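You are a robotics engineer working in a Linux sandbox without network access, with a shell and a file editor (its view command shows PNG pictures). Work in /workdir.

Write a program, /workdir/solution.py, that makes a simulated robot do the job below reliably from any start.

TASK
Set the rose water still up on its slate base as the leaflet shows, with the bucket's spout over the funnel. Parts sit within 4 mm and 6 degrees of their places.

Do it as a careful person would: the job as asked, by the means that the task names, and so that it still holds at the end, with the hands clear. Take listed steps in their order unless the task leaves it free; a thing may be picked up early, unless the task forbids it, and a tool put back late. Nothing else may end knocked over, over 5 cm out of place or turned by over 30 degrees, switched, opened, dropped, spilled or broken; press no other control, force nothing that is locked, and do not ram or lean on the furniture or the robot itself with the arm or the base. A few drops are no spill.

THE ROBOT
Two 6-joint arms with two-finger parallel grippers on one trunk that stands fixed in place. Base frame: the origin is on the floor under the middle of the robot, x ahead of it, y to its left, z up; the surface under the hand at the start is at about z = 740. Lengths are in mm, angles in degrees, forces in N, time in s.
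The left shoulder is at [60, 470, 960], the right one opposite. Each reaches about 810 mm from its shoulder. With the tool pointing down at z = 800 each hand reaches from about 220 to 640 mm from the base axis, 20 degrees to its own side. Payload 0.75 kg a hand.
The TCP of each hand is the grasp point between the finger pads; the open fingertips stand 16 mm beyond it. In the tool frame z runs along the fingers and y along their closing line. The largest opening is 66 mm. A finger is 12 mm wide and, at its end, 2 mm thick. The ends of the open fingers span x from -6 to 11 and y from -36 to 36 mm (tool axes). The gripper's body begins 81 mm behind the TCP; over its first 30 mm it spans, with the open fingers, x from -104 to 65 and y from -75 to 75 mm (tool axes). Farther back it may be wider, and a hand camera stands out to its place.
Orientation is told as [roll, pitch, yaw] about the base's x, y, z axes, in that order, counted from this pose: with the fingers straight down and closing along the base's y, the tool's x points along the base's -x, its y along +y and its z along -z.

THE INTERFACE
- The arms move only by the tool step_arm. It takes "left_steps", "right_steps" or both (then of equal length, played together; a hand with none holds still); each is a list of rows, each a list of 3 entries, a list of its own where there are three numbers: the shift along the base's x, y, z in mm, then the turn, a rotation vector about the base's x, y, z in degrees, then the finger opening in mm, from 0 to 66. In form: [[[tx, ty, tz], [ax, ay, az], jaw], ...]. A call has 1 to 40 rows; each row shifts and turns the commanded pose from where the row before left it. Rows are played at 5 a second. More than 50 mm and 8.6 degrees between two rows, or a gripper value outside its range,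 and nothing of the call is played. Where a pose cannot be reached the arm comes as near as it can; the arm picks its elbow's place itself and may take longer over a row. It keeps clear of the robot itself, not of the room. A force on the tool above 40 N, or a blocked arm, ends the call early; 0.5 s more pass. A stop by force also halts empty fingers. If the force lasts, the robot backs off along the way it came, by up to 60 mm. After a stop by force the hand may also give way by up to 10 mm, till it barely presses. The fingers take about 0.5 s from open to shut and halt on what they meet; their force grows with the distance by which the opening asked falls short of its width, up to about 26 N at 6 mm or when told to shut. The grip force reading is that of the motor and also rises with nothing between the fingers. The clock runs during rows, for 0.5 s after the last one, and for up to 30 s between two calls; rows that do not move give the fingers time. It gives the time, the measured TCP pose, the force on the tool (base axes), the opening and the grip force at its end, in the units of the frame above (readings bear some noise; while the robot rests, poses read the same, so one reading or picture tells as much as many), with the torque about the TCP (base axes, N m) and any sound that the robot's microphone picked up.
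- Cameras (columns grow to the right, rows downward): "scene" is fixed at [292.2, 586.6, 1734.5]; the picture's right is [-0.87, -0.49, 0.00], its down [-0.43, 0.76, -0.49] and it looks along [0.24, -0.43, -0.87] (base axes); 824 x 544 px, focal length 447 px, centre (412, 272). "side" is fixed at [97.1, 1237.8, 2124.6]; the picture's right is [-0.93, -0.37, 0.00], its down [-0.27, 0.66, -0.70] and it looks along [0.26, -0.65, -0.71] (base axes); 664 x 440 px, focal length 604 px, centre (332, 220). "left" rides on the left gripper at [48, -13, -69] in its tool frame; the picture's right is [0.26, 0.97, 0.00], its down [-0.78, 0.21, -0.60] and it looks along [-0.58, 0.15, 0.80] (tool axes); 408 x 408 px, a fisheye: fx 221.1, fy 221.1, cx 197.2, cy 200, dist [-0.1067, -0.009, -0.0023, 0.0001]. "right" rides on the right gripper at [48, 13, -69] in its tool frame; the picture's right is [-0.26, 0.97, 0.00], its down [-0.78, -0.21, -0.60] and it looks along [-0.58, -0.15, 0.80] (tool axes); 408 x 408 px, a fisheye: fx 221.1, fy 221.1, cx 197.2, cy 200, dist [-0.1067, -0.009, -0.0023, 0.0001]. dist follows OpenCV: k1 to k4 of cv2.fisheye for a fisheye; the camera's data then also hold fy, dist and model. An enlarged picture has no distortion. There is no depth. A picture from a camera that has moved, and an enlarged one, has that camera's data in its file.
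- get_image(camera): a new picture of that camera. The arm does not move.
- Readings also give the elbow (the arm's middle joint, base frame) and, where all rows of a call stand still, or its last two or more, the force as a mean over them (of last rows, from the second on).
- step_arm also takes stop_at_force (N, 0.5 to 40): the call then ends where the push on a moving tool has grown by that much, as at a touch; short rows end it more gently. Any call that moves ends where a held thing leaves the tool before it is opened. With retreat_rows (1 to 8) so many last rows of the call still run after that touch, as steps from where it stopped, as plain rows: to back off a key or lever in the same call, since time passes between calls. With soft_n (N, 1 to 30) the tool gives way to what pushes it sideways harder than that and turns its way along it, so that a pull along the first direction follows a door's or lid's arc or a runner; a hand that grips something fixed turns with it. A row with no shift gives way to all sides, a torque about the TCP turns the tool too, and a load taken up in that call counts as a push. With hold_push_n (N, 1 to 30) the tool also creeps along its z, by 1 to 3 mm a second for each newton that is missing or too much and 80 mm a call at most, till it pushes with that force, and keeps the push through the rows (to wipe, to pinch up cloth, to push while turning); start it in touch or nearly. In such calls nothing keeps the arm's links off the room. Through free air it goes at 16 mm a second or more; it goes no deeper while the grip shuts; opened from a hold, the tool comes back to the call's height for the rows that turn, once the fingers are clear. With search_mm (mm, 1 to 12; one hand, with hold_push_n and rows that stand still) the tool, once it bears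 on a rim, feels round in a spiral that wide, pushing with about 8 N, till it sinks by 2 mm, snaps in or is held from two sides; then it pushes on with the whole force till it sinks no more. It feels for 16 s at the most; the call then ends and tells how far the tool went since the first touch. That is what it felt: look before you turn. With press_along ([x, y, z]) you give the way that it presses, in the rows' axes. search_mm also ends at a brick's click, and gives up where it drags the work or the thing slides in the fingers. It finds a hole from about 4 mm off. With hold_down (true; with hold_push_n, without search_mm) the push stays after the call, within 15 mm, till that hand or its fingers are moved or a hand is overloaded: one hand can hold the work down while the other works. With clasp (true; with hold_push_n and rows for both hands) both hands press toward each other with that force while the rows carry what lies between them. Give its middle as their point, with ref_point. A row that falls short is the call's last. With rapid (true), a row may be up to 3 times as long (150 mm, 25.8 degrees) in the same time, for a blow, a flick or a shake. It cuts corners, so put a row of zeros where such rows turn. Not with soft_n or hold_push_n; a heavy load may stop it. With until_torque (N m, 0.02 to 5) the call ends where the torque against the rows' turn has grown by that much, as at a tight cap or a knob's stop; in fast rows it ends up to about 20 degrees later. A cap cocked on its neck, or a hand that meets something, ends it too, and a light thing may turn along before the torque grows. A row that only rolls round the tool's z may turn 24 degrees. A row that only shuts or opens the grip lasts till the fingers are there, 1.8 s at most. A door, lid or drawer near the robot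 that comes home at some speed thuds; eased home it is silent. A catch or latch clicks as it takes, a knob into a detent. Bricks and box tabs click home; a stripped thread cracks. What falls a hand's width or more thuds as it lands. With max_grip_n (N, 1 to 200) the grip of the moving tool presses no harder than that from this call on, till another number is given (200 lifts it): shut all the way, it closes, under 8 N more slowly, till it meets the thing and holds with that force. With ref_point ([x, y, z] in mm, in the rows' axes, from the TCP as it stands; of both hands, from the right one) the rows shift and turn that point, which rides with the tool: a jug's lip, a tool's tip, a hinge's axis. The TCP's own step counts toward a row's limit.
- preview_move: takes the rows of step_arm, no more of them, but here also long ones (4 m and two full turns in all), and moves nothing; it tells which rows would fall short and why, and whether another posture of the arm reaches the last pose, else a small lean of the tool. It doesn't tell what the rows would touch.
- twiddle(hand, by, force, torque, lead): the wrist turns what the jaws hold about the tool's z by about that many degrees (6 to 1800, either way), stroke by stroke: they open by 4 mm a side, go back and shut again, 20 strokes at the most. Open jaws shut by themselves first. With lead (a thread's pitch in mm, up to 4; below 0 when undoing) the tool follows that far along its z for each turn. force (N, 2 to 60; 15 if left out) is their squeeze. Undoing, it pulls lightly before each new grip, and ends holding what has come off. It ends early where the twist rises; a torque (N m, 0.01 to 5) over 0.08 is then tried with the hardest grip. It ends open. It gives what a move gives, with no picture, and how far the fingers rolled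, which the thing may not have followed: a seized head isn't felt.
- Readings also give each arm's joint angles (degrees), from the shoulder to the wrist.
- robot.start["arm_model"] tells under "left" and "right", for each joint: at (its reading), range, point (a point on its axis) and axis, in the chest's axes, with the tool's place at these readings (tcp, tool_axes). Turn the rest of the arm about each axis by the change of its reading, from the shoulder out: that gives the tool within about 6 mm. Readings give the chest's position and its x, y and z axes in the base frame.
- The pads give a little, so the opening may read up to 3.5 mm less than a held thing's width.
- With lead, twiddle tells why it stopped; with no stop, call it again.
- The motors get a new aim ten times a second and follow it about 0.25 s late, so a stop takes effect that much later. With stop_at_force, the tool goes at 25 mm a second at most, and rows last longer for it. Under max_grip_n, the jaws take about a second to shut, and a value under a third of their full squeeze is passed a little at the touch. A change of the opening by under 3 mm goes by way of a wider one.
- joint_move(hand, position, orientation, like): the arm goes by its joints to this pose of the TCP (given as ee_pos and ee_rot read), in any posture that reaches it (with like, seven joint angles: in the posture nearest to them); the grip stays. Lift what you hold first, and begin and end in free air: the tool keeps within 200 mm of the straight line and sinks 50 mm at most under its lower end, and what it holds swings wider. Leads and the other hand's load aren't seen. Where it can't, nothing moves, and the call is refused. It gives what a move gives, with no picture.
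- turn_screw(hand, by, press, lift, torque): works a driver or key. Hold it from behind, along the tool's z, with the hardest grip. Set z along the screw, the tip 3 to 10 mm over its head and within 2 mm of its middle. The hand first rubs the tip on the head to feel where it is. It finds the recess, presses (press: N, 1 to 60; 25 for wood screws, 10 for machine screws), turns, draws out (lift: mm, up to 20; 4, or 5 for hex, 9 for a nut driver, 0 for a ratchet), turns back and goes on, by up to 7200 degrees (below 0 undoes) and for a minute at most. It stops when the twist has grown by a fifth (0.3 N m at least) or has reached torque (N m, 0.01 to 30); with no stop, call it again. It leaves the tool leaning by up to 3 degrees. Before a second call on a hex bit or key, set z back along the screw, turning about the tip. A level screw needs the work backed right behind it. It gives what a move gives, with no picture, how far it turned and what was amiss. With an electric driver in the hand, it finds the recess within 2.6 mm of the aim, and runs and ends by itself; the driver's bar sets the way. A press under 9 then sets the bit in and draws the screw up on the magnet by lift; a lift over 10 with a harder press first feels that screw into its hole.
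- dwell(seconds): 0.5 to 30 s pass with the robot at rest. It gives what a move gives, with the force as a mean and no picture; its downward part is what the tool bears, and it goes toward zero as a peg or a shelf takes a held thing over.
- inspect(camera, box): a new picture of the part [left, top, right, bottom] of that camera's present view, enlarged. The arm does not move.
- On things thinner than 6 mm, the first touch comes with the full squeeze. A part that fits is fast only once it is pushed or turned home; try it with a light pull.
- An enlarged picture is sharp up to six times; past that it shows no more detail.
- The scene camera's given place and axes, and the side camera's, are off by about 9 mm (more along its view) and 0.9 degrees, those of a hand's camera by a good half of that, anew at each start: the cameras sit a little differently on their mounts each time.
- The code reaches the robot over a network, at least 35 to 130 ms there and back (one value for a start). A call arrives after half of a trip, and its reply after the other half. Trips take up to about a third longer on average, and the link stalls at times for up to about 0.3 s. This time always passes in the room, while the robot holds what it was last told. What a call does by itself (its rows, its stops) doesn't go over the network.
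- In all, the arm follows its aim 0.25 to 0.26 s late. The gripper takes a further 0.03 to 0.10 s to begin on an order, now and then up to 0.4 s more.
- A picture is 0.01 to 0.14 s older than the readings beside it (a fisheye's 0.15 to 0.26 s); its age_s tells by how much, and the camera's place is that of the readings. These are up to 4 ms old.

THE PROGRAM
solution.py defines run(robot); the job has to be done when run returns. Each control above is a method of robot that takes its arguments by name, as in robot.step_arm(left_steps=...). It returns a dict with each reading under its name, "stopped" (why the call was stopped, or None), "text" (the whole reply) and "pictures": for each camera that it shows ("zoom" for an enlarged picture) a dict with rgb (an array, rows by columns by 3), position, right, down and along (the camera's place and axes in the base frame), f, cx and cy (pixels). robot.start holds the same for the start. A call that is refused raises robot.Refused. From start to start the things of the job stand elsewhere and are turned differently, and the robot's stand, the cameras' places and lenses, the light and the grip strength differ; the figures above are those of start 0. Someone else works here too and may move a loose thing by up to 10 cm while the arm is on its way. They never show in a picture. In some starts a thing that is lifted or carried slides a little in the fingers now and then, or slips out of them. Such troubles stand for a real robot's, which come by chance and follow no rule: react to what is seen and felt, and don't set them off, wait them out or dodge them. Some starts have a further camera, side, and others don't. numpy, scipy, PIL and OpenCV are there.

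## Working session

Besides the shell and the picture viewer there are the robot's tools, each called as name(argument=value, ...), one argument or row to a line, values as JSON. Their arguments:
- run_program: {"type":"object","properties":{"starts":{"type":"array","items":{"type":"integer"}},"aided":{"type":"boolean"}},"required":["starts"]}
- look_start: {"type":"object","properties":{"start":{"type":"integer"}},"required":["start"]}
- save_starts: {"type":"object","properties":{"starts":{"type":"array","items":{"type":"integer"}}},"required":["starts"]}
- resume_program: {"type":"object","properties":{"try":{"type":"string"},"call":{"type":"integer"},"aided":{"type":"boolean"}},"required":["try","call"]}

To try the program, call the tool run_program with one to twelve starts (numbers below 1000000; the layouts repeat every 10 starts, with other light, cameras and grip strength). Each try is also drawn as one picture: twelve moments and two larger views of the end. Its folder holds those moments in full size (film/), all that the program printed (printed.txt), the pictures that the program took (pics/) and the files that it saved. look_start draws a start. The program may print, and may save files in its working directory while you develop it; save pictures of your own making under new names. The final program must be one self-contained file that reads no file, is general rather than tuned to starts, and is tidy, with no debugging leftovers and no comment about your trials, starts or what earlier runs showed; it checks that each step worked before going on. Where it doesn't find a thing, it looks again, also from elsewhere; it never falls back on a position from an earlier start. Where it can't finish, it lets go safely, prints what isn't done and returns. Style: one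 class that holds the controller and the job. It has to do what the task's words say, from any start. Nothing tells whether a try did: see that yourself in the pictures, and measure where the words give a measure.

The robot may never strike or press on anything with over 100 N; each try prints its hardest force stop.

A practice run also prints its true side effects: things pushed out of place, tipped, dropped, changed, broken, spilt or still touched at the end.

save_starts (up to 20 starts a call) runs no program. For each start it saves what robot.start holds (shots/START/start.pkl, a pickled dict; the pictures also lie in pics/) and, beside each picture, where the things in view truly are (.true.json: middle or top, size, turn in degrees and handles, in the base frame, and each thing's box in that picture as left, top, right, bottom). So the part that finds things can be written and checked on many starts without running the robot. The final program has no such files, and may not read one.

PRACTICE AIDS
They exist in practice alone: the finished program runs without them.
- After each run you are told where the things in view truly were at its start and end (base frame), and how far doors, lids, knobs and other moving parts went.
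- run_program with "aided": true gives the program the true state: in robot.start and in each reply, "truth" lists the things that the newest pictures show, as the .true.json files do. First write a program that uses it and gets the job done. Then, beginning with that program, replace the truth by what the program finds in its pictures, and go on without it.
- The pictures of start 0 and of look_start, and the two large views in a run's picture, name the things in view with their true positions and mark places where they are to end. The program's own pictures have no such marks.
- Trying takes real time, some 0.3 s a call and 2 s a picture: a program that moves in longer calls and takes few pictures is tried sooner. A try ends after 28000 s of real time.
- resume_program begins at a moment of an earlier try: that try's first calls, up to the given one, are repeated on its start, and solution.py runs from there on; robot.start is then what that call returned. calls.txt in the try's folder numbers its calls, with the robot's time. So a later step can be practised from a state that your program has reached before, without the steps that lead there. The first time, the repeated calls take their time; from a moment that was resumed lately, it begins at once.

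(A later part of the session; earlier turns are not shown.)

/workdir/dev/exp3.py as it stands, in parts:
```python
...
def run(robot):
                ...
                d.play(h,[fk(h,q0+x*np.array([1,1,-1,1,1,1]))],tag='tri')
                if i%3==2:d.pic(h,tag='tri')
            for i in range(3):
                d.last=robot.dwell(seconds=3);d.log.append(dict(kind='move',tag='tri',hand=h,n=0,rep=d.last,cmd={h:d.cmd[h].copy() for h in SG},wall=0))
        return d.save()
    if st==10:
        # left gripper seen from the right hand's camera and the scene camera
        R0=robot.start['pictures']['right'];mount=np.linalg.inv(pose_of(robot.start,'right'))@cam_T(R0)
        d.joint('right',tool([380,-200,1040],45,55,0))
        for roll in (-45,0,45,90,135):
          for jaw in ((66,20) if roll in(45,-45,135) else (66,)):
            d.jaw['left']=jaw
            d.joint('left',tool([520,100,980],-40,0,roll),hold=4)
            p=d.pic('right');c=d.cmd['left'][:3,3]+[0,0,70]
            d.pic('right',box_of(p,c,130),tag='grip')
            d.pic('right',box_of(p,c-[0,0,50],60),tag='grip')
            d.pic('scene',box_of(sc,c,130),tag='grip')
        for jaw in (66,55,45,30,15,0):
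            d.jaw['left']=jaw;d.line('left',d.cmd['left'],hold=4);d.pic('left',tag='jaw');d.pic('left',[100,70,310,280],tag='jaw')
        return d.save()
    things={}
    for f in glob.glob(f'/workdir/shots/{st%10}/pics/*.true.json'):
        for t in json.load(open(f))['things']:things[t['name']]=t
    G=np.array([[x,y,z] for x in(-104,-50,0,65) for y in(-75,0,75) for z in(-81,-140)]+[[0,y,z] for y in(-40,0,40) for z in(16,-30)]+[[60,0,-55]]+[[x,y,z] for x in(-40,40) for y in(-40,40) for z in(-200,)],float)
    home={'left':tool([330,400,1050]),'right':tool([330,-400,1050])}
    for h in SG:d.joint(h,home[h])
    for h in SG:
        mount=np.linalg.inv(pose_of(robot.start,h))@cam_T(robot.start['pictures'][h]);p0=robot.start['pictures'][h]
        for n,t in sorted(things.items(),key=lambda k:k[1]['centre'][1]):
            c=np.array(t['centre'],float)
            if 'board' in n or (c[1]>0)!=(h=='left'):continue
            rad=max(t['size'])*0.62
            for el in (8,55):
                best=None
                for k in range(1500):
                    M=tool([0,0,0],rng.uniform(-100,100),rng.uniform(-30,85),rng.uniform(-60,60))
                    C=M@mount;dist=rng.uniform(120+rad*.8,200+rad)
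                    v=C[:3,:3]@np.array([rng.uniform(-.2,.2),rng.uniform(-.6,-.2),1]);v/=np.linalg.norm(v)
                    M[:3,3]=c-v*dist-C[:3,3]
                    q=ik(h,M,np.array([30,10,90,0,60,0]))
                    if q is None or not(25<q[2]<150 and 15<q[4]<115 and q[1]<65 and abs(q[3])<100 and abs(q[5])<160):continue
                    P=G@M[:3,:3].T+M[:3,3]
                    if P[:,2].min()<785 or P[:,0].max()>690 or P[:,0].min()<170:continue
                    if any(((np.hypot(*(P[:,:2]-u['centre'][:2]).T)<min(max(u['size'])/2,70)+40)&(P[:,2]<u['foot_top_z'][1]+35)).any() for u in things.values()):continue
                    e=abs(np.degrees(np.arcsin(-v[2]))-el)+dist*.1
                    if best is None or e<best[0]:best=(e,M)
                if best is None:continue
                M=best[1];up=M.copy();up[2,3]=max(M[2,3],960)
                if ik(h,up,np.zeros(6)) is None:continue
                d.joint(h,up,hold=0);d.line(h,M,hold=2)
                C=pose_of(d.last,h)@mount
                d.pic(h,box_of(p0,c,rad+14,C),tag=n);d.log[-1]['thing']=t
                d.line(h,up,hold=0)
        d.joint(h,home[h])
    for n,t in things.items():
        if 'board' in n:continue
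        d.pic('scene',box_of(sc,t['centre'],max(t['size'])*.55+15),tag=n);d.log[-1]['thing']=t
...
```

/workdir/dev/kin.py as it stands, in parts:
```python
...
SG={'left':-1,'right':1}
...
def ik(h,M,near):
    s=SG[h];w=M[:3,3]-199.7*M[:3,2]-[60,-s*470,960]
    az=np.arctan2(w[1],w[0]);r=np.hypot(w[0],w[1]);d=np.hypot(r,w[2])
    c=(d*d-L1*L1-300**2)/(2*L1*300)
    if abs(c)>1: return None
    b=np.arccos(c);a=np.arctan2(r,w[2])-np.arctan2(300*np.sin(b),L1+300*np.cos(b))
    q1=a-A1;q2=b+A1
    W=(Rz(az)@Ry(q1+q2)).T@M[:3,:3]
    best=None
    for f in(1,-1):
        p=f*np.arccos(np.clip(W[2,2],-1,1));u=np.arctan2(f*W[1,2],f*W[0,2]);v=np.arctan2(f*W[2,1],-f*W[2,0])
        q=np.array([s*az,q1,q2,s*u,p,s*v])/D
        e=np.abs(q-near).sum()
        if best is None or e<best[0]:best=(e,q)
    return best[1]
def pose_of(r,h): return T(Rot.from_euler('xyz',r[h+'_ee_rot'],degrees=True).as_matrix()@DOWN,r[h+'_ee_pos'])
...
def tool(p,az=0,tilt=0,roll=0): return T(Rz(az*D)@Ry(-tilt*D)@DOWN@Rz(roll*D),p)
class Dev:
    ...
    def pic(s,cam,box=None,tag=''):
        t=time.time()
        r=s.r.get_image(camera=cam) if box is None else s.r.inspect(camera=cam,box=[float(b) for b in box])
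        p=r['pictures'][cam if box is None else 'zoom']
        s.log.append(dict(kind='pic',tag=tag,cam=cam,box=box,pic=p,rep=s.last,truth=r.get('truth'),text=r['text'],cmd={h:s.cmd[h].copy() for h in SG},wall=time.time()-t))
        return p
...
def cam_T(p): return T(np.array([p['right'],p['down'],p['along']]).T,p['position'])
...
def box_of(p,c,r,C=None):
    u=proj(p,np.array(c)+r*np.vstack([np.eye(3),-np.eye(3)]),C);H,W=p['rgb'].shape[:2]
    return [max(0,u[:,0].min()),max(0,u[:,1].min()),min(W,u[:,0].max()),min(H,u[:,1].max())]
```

View /workdir/view/a.png

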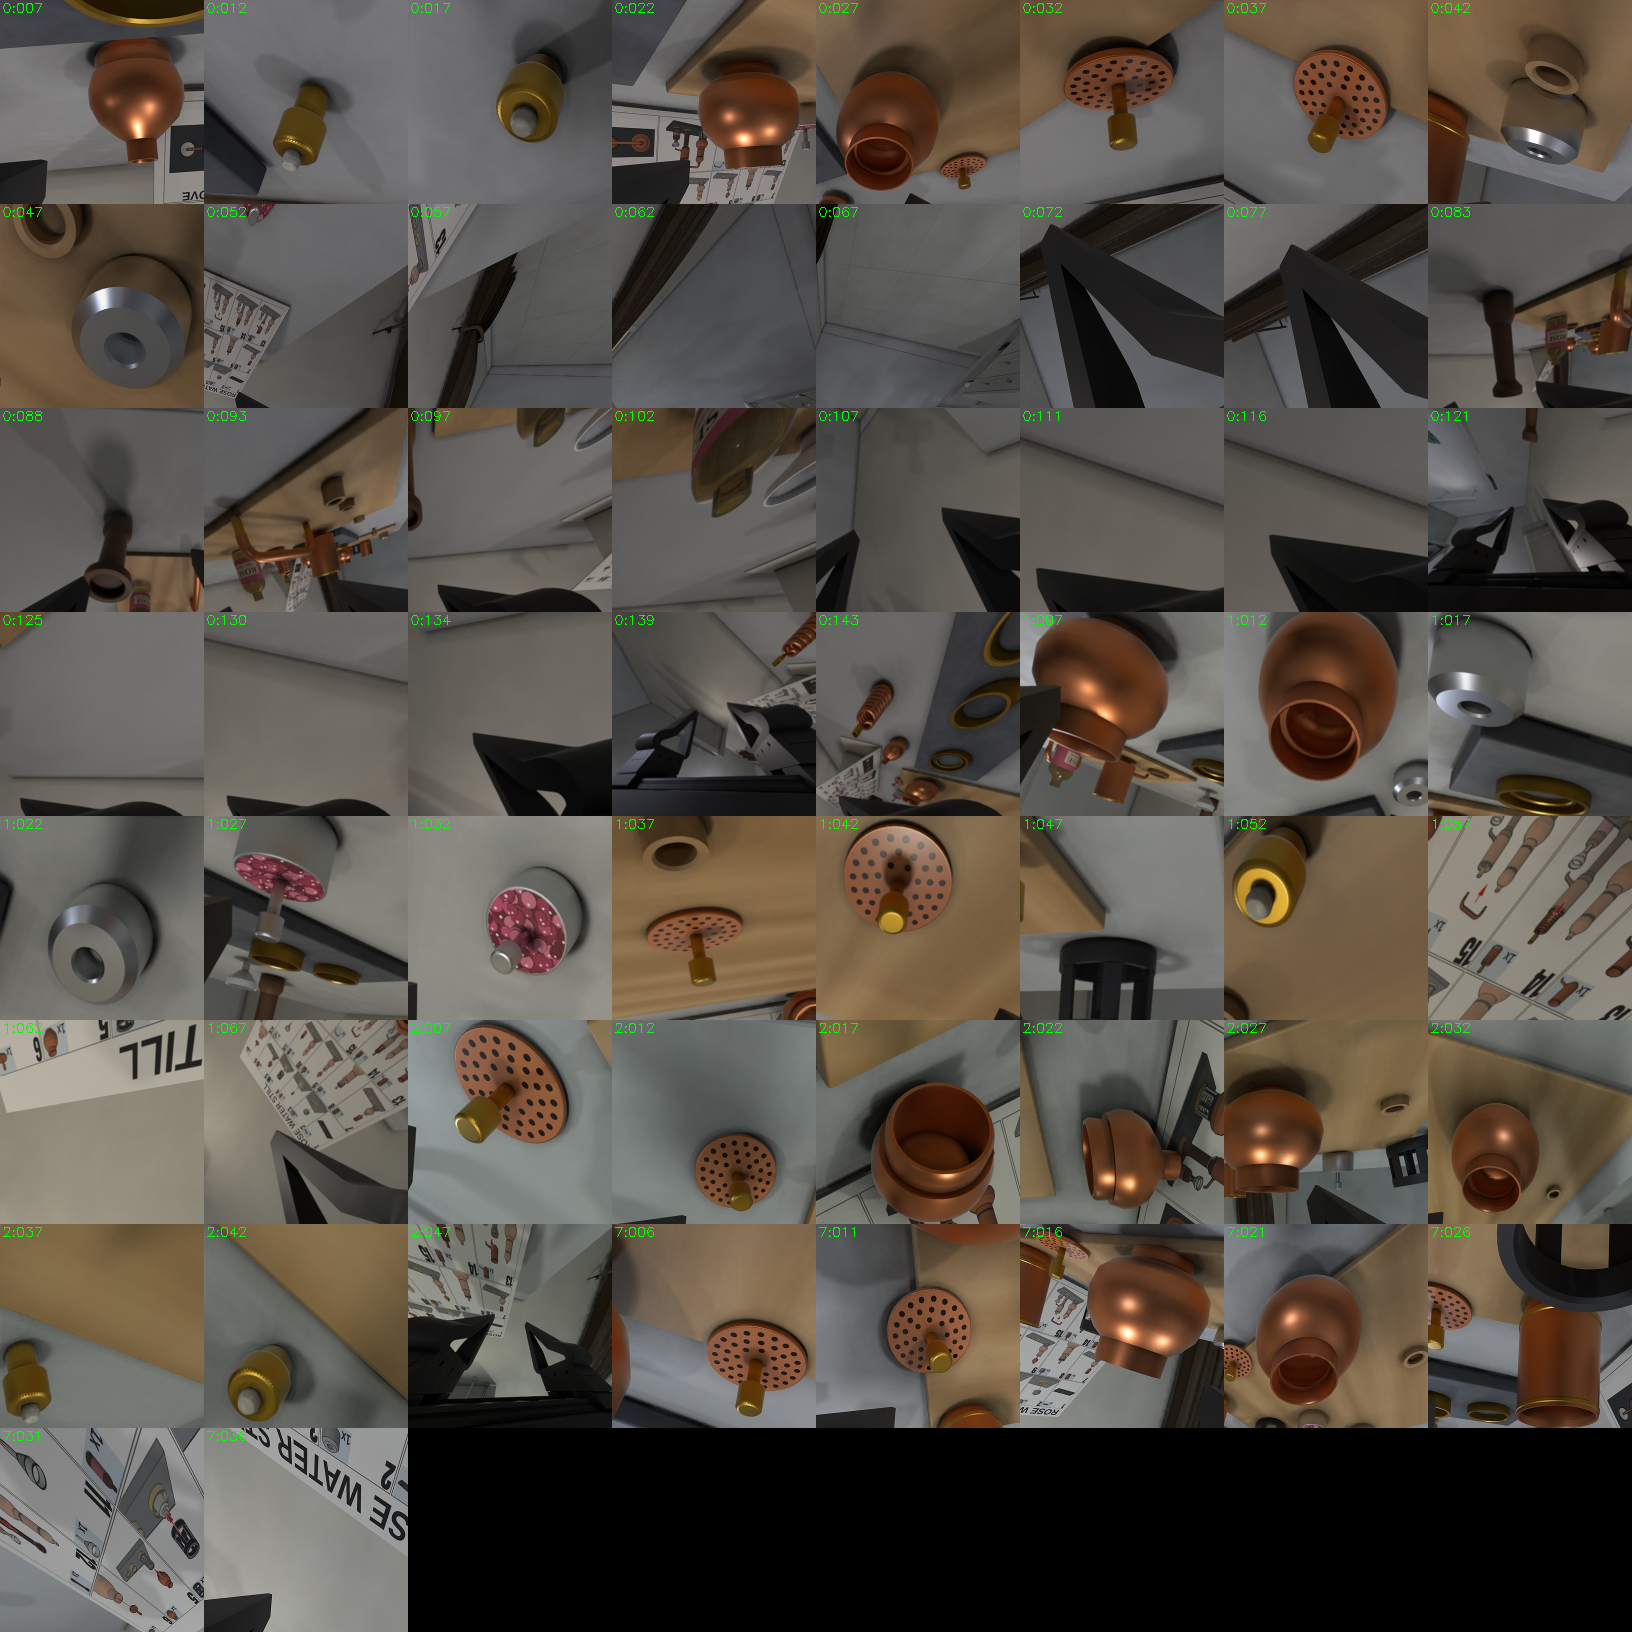

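View /workdir/view/b.png

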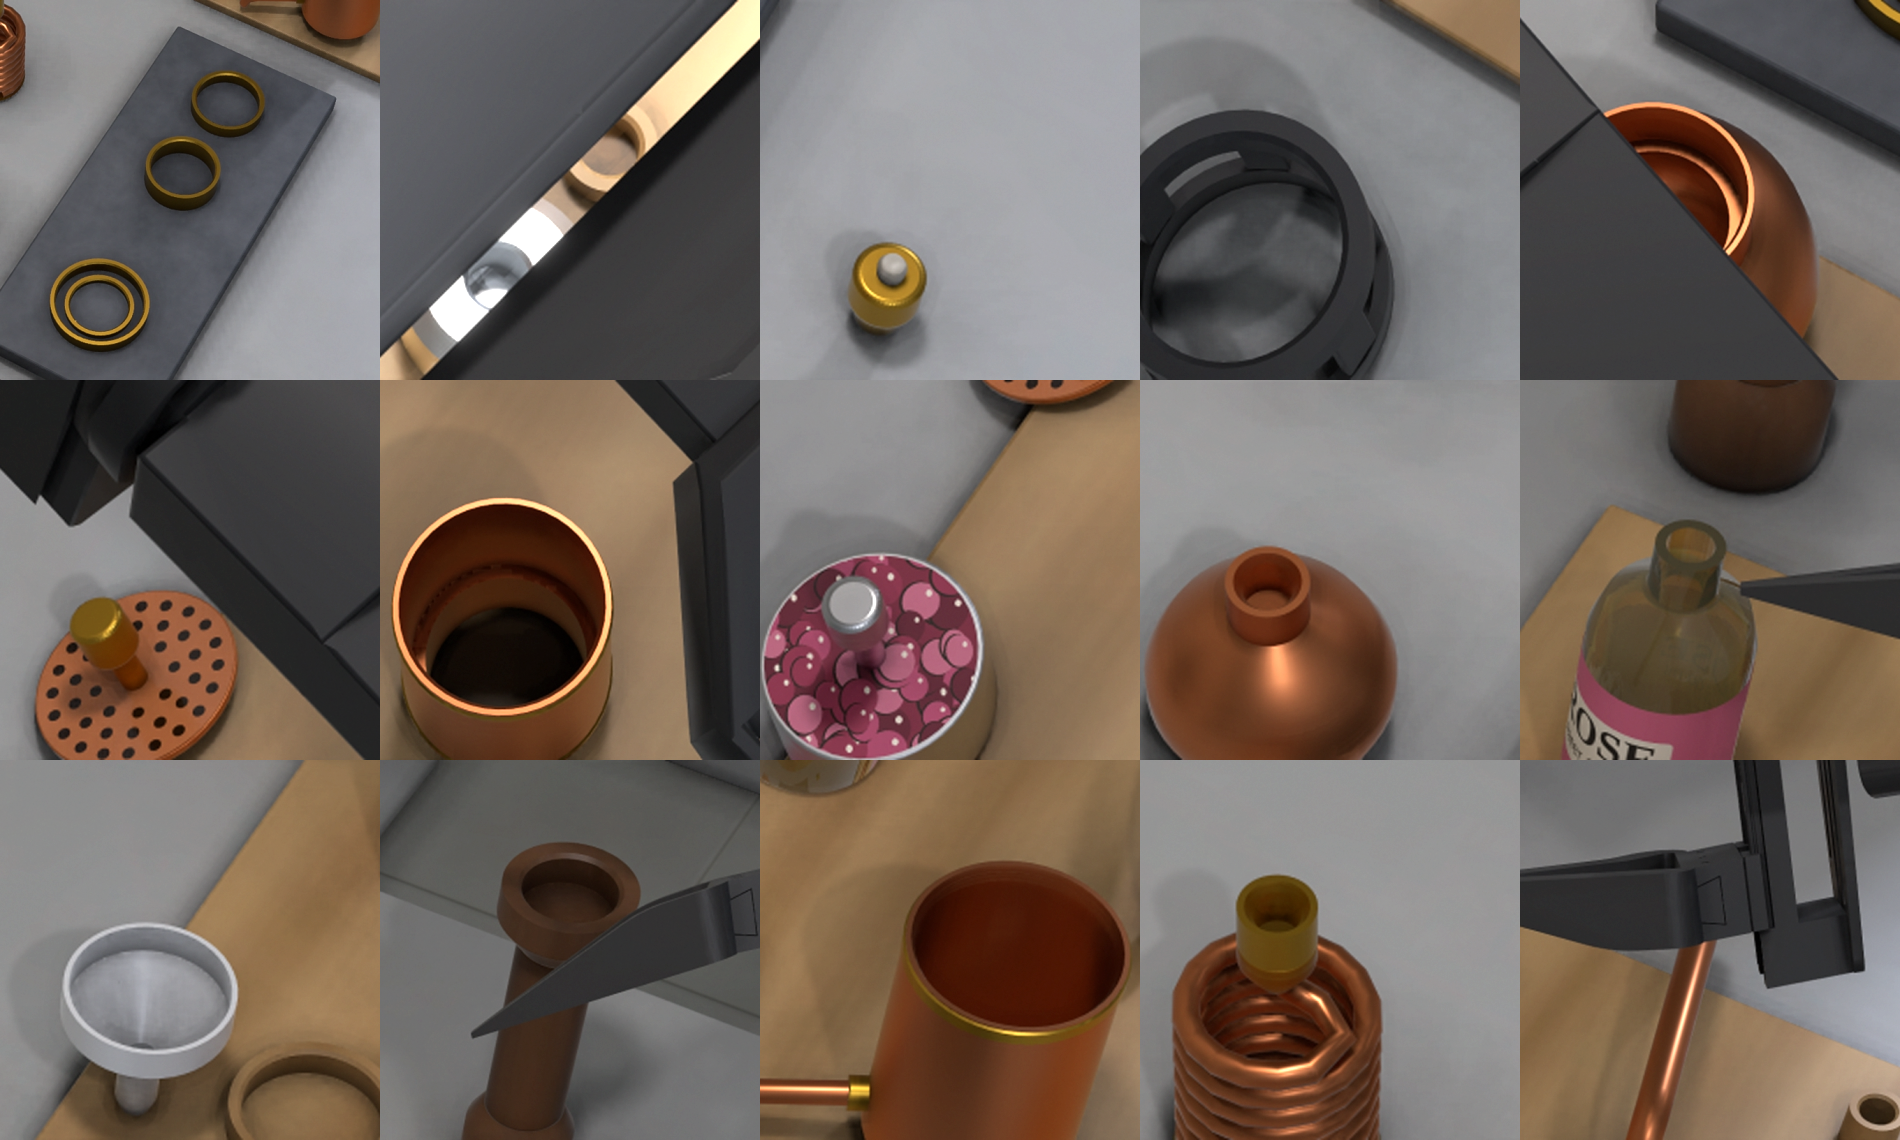

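```bash
cd /workdir; python3 - <<'E'
import sys;sys.path.insert(0,'dev')
from kin import *
np.set_printoptions(precision=2,suppress=True,linewidth=200)
for s in range(0,20,2):
    r=pickle.load(open(f'shots/{s}/start.pkl','rb'))
    o=[]
    for h in SG:
        p=r['pictures'][h];m=np.linalg.inv(pose_of(r,h))@cam_T(p);o+=[m[:3,3].round(1),m[:3,2].round(3),p['f'],p['cx'],p['rgb'].shape[0]]
    print(s,r['chest position'],r['arm_model']['left']['point'][1],*o,r['left_ee_rot'])
import cv2
ims=[pickle.load(open(f'shots/{s}/start.pkl','rb'))['pictures']['left']['rgb'][:,:,::-1] for s in range(8)]
cv2.imwrite('view/a.png',np.vstack([np.hstack(ims[i:i+4]) for i in (0,4)]))
E
sed -i 's/for f in(1,-1):/for f in(1,):/' dev/kin.py
python3 - <<'E'
s=open('/workdir/dev/exp3.py').read()
s=s.replace("tool([520,100,980],-40,0,roll)","tool([440,130,960],-42,0,roll)").replace("tool([380,-200,1040],45,55,0)","tool([440,-90,1000],90,52,0)")
s=s.replace("d.pic('right',box_of(p,c,130),tag='grip')","d.pic('right',box_of(p,c,130),tag='grip')").replace("(c[1]>0)!=(h=='left')","(c[1]>0)!=(h=='left') or n in skip")
s=s.replace("    things={}\n","    things={};skip=['sieve plate','copper pot','brass wick holder']\n")
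s=s.replace("    G=np.array(","""    sl=things.pop('slate still base');u=np.array([np.cos(sl['yaw']*D),np.sin(sl['yaw']*D),0])
    for k,x in enumerate((-90,32,102)):things[f'ring{k}']=dict(centre=(np.array(sl['centre'])+u*x+[0,0,8]).tolist(),size=[70,70,20],foot_top_z=[760,775])
    G=np.array(""")
s=s.replace("20)","20)").replace("abs(q[3])<100","abs(q[3])<70").replace("15<q[4]","25<q[4]").replace("rng.uniform(-.2,.2),rng.uniform(-.6,-.2)","rng.uniform(-.1,.1),rng.uniform(-.45,-.2)").replace("rad+14","rad+20")
s=s.replace("home={'left':tool([330,400,1050]),'right':tool([330,-400,1050])}","home={'left':tool([250,620,1080],40),'right':tool([250,-620,1080],-40)}")
s=s.replace("                if ik(h,up,np.zeros(6)) is None:continue","                qq=ik(h,up,np.zeros(6))\n                if qq is None or qq[4]<15:continue")
open('/workdir/dev/exp3.py','w').write(s)
E
cat dev/kin.py dev/exp3.py > solution.py
```

```text
0 [0.0, -0.2, 959.9] [60.0, 470.0, 0.0] [ 48.2 -12.5 -69.4] [-0.58  0.15  0.8 ] 221.1 197.2 408 [ 47.2  13.1 -70. ] [-0.58 -0.15  0.8 ] 221.1 197.2 408 [0.8, 0.9, -0.1]
2 [0.1, -0.0, 960.1] [60.0, 470.0, 0.0] [ 48.1 -13.  -69.2] [-0.58  0.15  0.8 ] 221.1 197.2 408 [ 47.3  12.9 -69.9] [-0.58 -0.15  0.8 ] 221.1 197.2 408 [0.8, 0.8, -0.1]
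4 [-0.1, -0.1, 960.1] [60.0, 470.0, 0.0] [ 47.9 -12.3 -69.2] [-0.58  0.15  0.8 ] 221.1 197.2 408 [ 47.6  11.9 -70.1] [-0.58 -0.15  0.8 ] 221.1 197.2 408 [1.1, 0.6, -0.1]
6 [0.1, -0.0, 960.0] [60.0, 470.0, 0.0] [ 48.  -12.4 -69.6] [-0.58  0.15  0.8 ] 221.1 197.2 408 [ 47.5  12.1 -70.1] [-0.57 -0.15  0.8 ] 221.1 197.2 408 [1.0, 0.8, -0.2]
8 [-0.2, 0.1, 960.1] [60.0, 470.0, 0.0] [ 48.  -12.8 -69.5] [-0.58  0.15  0.8 ] 221.1 197.2 408 [ 47.2  12.8 -70. ] [-0.58 -0.15  0.8 ] 221.1 197.2 408 [0.7, 0.9, -0.1]
10 [0.0, -0.1, 960.0] [60.0, 470.0, 0.0] [ 47.6 -13.  -69.6] [-0.58  0.15  0.8 ] 221.1 197.2 408 [ 47.9  13.  -69.9] [-0.58 -0.15  0.8 ] 221.1 197.2 408 [1.0, 0.8, -0.1]
12 [0.1, 0.2, 960.1] [60.0, 470.0, 0.0] [ 47.9 -12.8 -69.4] [-0.58  0.15  0.8 ] 221.1 197.2 408 [ 47.6  12.9 -70.1] [-0.58 -0.15  0.8 ] 221.1 197.2 408 [0.9, 0.8, -0.1]
14 [0.1, -0.0, 960.0] [60.0, 470.0, 0.0] [ 47.3 -12.8 -69.5] [-0.58  0.15  0.8 ] 221.1 197.2 408 [ 48.4  12.8 -70.4] [-0.58 -0.15  0.8 ] 221.1 197.2 408 [1.0, 0.7, -0.2]
16 [0.2, -0.2, 960.0] [60.0, 470.0, 0.0] [ 47.5 -13.1 -69.7] [-0.58  0.15  0.8 ] 221.1 197.2 408 [ 49.6  13.4 -69.1] [-0.58 -0.15  0.8 ] 221.1 197.2 408 [1.0, 0.7, -0.1]
18 [-0.1, -0.1, 960.1] [60.0, 470.0, 0.0] [ 48.  -12.8 -69.5] [-0.58  0.15  0.8 ] 221.1 197.2 408 [ 47.6  12.1 -70.1] [-0.58 -0.16  0.8 ] 221.1 197.2 408 [0.6, 1.0, -0.1]
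```

run_program(
  starts=[10,3,6,9],
)

```text
start 10: the program ran to its end; ended at 40 s after 59 calls; force stops 0; side effects: none; picture: runs/006_start10/film.png
truly, at the start (base frame, mm): slate still base middle [510.0, -20.0, 757.0], turned -90.0 degrees; spirit burner middle [366.0, 314.0, 761.0], turned 114.0 degrees; brass wick holder middle [391.0, 88.0, 753.0], turned 150.0 degrees; black pot stand middle [506.0, 487.0, 768.0], turned 179.0 degrees; copper pot middle [527.0, 209.0, 788.0], turned -71.0 degrees; sieve plate middle [625.0, 261.0, 760.0], turned -4.0 degrees; copper column middle [446.0, 367.0, 785.0], turned -76.0 degrees; rose petal basket middle [604.0, 353.0, 778.0], turned 134.0 degrees; onion dome middle [635.0, 62.0, 771.0], turned -4.0 degrees; rose water bottle middle [579.0, -359.0, 795.0], turned 155.0 degrees; drip funnel middle [618.0, -244.0, 770.0], turned -120.0 degrees; wooden pillar middle [616.0, -510.0, 808.0], turned -138.0 degrees; cooling bucket middle [498.0, -234.0, 790.0], turned 25.0 degrees; cooling coil middle [678.0, -70.0, 786.0], turned 141.0 degrees; arched steam pipe middle [472.0, -403.0, 773.0], turned 102.0 degrees; boiler parts board middle [471.0, 294.0, 748.0], turned -90.0 degrees
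truly, at the end (base frame, mm): slate still base middle [510.0, -20.0, 757.0], turned -90.0 degrees; spirit burner middle [366.0, 314.0, 761.0], turned 114.0 degrees; brass wick holder middle [391.0, 88.0, 753.0], turned 150.0 degrees; black pot stand middle [506.0, 487.0, 768.0], turned 179.0 degrees; copper pot middle [527.0, 209.0, 788.0], turned -71.0 degrees; sieve plate middle [625.0, 261.0, 760.0], turned -4.0 degrees; copper column middle [446.0, 367.0, 785.0], turned -76.0 degrees; rose petal basket middle [604.0, 353.0, 778.0], turned 134.0 degrees; onion dome middle [635.0, 62.0, 771.0], turned -4.0 degrees; rose water bottle middle [579.0, -359.0, 795.0], turned 155.0 degrees; drip funnel middle [618.0, -244.0, 770.0], turned -120.0 degrees; wooden pillar middle [616.0, -510.0, 808.0], turned -138.0 degrees; cooling bucket middle [498.0, -234.0, 790.0], turned 25.0 degrees; cooling coil middle [678.0, -70.0, 786.0], turned 141.0 degrees; arched steam pipe middle [472.0, -403.0, 773.0], turned 102.0 degrees; boiler parts board middle [471.0, 294.0, 748.0], turned -90.0 degrees
wall 79.2204418182373 pic 1.1987005147066983 move 1.7531023343404135

start 3: the program ran to its end; ended at 202 s after 125 calls; force stops 0; side effects: none; picture: runs/006_start3/film.png
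truly, at the start (base frame, mm): slate still base middle [513.0, -120.0, 757.0], turned -89.0 degrees; spirit burner middle [399.0, -165.0, 752.0], turned 167.0 degrees; brass wick holder middle [432.0, 212.0, 762.0], turned -114.0 degrees; black pot stand middle [400.0, 340.0, 775.0], turned -112.0 degrees; copper pot middle [451.0, 108.0, 788.0], turned -94.0 degrees; sieve plate middle [382.0, -42.0, 753.0], turned -56.0 degrees; copper column middle [547.0, 419.0, 766.0], turned 177.0 degrees; rose petal basket middle [584.0, 156.0, 778.0], turned 80.0 degrees; onion dome middle [492.0, 208.0, 780.0], turned -5.0 degrees; rose water bottle middle [743.0, -533.0, 786.0], turned 180.0 degrees; drip funnel middle [354.0, -346.0, 770.0], turned -73.0 degrees; wooden pillar middle [593.0, -629.0, 764.0], turned -7.0 degrees; cooling bucket middle [419.0, -542.0, 792.0], turned 141.0 degrees; cooling coil middle [374.0, -243.0, 786.0], turned 157.0 degrees; arched steam pipe middle [733.0, -263.0, 764.0], turned -130.0 degrees; boiler parts board middle [501.0, 203.0, 748.0], turned -91.0 degrees
truly, at the end (base frame, mm): slate still base middle [513.0, -120.0, 757.0], turned -89.0 degrees; spirit burner middle [399.0, -165.0, 752.0], turned 167.0 degrees; brass wick holder middle [432.0, 212.0, 762.0], turned -114.0 degrees; black pot stand middle [400.0, 340.0, 775.0], turned -112.0 degrees; copper pot middle [451.0, 108.0, 788.0], turned -94.0 degrees; sieve plate middle [382.0, -42.0, 753.0], turned -56.0 degrees; copper column middle [547.0, 419.0, 766.0], turned 177.0 degrees; rose petal basket middle [584.0, 156.0, 778.0], turned 80.0 degrees; onion dome middle [492.0, 208.0, 780.0], turned -5.0 degrees; rose water bottle middle [743.0, -533.0, 786.0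], turned 180.0 degrees; drip funnel middle [354.0, -346.0, 770.0], turned -73.0 degrees; wooden pillar middle [593.0, -629.0, 764.0], turned -7.0 degrees; cooling bucket middle [419.0, -542.0, 792.0], turned 141.0 degrees; cooling coil middle [374.0, -243.0, 786.0], turned 157.0 degrees; arched steam pipe middle [733.0, -263.0, 764.0], turned -130.0 degrees; panel lamp button middle [371.0, -920.0, 1184.0], slid to -0.0 (shut 0.0, open 3.0)
truly, parts that move: panel lamp button slides from 0 (shut) to 3 (open) mm: -0 at the start, -0 to -0 on the way, -0 at the end
wall 252.30936670303345 pic 1.3790682526521905 move 2.0692779261891436

start 6: the program ran to its end; ended at 210 s after 125 calls; force stops 0; side effects: none; picture: runs/006_start6/film.png
truly, at the start (base frame, mm): slate still base middle [583.0, -78.0, 757.0], turned 173.0 degrees; spirit burner middle [555.0, 208.0, 761.0], turned 158.0 degrees; brass wick holder middle [310.0, 66.0, 753.0], turned 124.0 degrees; black pot stand middle [479.0, 487.0, 768.0], turned 60.0 degrees; copper pot middle [524.0, 353.0, 788.0], turned -73.0 degrees; sieve plate middle [307.0, 482.0, 753.0], turned 29.0 degrees; copper column middle [503.0, 52.0, 776.0], turned -11.0 degrees; rose petal basket middle [329.0, 335.0, 778.0], turned 13.0 degrees; onion dome middle [580.0, 61.0, 771.0], turned -3.0 degrees; rose water bottle middle [333.0, -113.0, 786.0], turned -47.0 degrees; drip funnel middle [306.0, -458.0, 753.0], turned 108.0 degrees; wooden pillar middle [637.0, -265.0, 808.0], turned -57.0 degrees; cooling bucket middle [443.0, -217.0, 790.0], turned -2.0 degrees; cooling coil middle [665.0, -375.0, 786.0], turned 80.0 degrees; arched steam pipe middle [318.0, -317.0, 768.0],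 turned -37.0 degrees; cooler parts board middle [434.0, -322.0, 752.0], turned -91.0 degrees
truly, at the end (base frame, mm): slate still base middle [583.0, -78.0, 757.0], turned 173.0 degrees; spirit burner middle [555.0, 208.0, 761.0], turned 158.0 degrees; brass wick holder middle [310.0, 66.0, 753.0], turned 124.0 degrees; black pot stand middle [548.0, 476.0, 768.0], turned 60.0 degrees; copper pot middle [524.0, 353.0, 788.0], turned -73.0 degrees; sieve plate middle [307.0, 482.0, 753.0], turned 29.0 degrees; copper column middle [503.0, 52.0, 776.0], turned -11.0 degrees; rose petal basket middle [329.0, 335.0, 778.0], turned 13.0 degrees; onion dome middle [580.0, 61.0, 771.0], turned -3.0 degrees; rose water bottle middle [333.0, -113.0, 786.0], turned -47.0 degrees; drip funnel middle [306.0, -458.0, 753.0], turned 108.0 degrees; wooden pillar middle [637.0, -265.0, 808.0], turned -57.0 degrees; cooling bucket middle [443.0, -217.0, 790.0], turned -2.0 degrees; cooling coil middle [665.0, -375.0, 786.0], turned 80.0 degrees; arched steam pipe middle [318.0, -317.0, 768.0], turned -37.0 degrees
wall 255.22721314430237 pic 1.3301418936529825 move 2.151967167854309

start 9: the program ran to its end; ended at 228 s after 126 calls; force stops 0; side effects: none; picture: runs/006_start9/film.png
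truly, at the start (base frame, mm): slate still base middle [460.0, -20.0, 757.0], turned -90.0 degrees; spirit burner middle [299.0, 0.0, 752.0], turned -125.0 degrees; brass wick holder middle [289.0, 480.0, 753.0], turned 126.0 degrees; black pot stand middle [355.0, 416.0, 777.0], turned -115.0 degrees; copper pot middle [626.0, -25.0, 779.0], turned -74.0 degrees; sieve plate middle [519.0, 433.0, 759.0], turned 156.0 degrees; copper column middle [590.0, 113.0, 776.0], turned -43.0 degrees; rose petal basket middle [534.0, 271.0, 778.0], turned -40.0 degrees; onion dome middle [341.0, 98.0, 771.0], turned 73.0 degrees; rose water bottle middle [638.0, -128.0, 786.0], turned 100.0 degrees; drip funnel middle [291.0, -484.0, 761.0], turned 19.0 degrees; wooden pillar middle [427.0, -514.0, 808.0], turned -14.0 degrees; cooling bucket middle [546.0, -295.0, 790.0], turned 73.0 degrees; cooling coil middle [331.0, -125.0, 786.0], turned -10.0 degrees; arched steam pipe middle [330.0, -335.0, 768.0], turned 19.0 degrees; boiler parts board middle [440.0, 295.0, 748.0], turned -90.0 degrees
truly, at the end (base frame, mm): slate still base middle [460.0, -20.0, 757.0], turned -90.0 degrees; spirit burner middle [299.0, 0.0, 752.0], turned -125.0 degrees; brass wick holder middle [289.0, 480.0, 753.0], turned 126.0 degrees; black pot stand middle [355.0, 416.0, 777.0], turned -115.0 degrees; copper pot middle [626.0, -25.0, 779.0], turned -74.0 degrees; sieve plate middle [519.0, 433.0, 759.0], turned 156.0 degrees; copper column middle [590.0, 113.0, 776.0], turned -43.0 degrees; rose petal basket middle [534.0, 271.0, 778.0], turned -40.0 degrees; onion dome middle [341.0, 98.0, 771.0], turned 73.0 degrees; rose water bottle middle [638.0, -128.0, 786.0], turned 100.0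 degrees; drip funnel middle [291.0, -484.0, 761.0], turned 19.0 degrees; wooden pillar middle [427.0, -514.0, 808.0], turned -14.0 degrees; cooling bucket middle [546.0, -295.0, 790.0], turned 73.0 degrees; cooling coil middle [331.0, -125.0, 786.0], turned -10.0 degrees; arched steam pipe middle [330.0, -335.0, 768.0], turned 19.0 degrees
wall 265.1026871204376 pic 1.2849625154983166 move 2.2361033393676024
```

View /workdir/view/a.png

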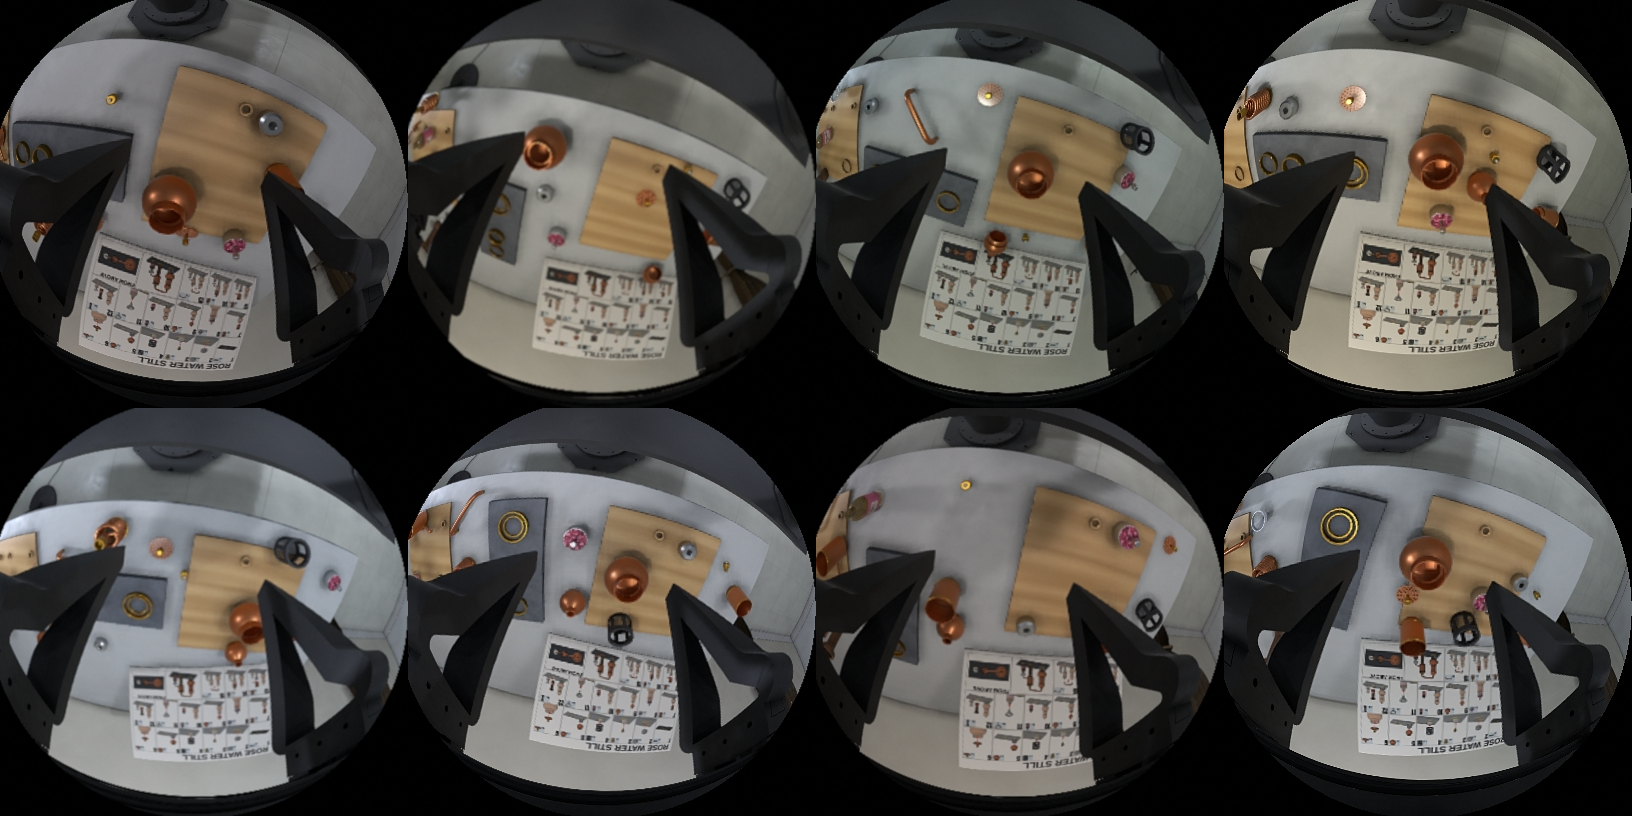

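```bash
cd /workdir; python3 - <<'E'
import sys;sys.path.insert(0,'dev')
from kin import *
import cv2,glob
L=pickle.load(open('runs/006_start10/log.pkl','rb'))
P=[l for l in L if l['kind']=='pic' and l['tag']=='grip']
g=lambda i:np.clip(255*(i/255.)**.6,0,255).astype('u1')
a=[g(l['pic']['rgb'][:,:,::-1]) for l in P if l['cam']=='right']
b=[cv2.resize(g(l['pic']['rgb'][:,140:684,::-1]),(408,408)) for l in P if l['cam']=='scene']
k=[0,2,3,5]
cv2.imwrite('view/a.png',np.vstack([np.hstack([a[2*i] for i in k]),np.hstack([a[2*i+1] for i in k]),np.hstack([b[i] for i in k])]))
ims=[]
for s in (3,6,9):
    L=pickle.load(open(f'runs/006_start{s}/log.pkl','rb'))
    for i,l in enumerate(L):
        if l['kind']=='pic' and l['cam']!='scene':
            im=cv2.resize(l['pic']['rgb'][::-1,::-1,::-1],(160,160),interpolation=cv2.INTER_AREA);cv2.putText(im,f'{s}:{i}',(2,12),0,.45,(0,255,0));ims.append(im)
while len(ims)%11:ims.append(ims[0]*0)
cv2.imwrite('view/b.png',np.vstack([np.hstack(ims[i:i+11]) for i in range(0,len(ims),11)]))
E
```

```text
(no output)
```

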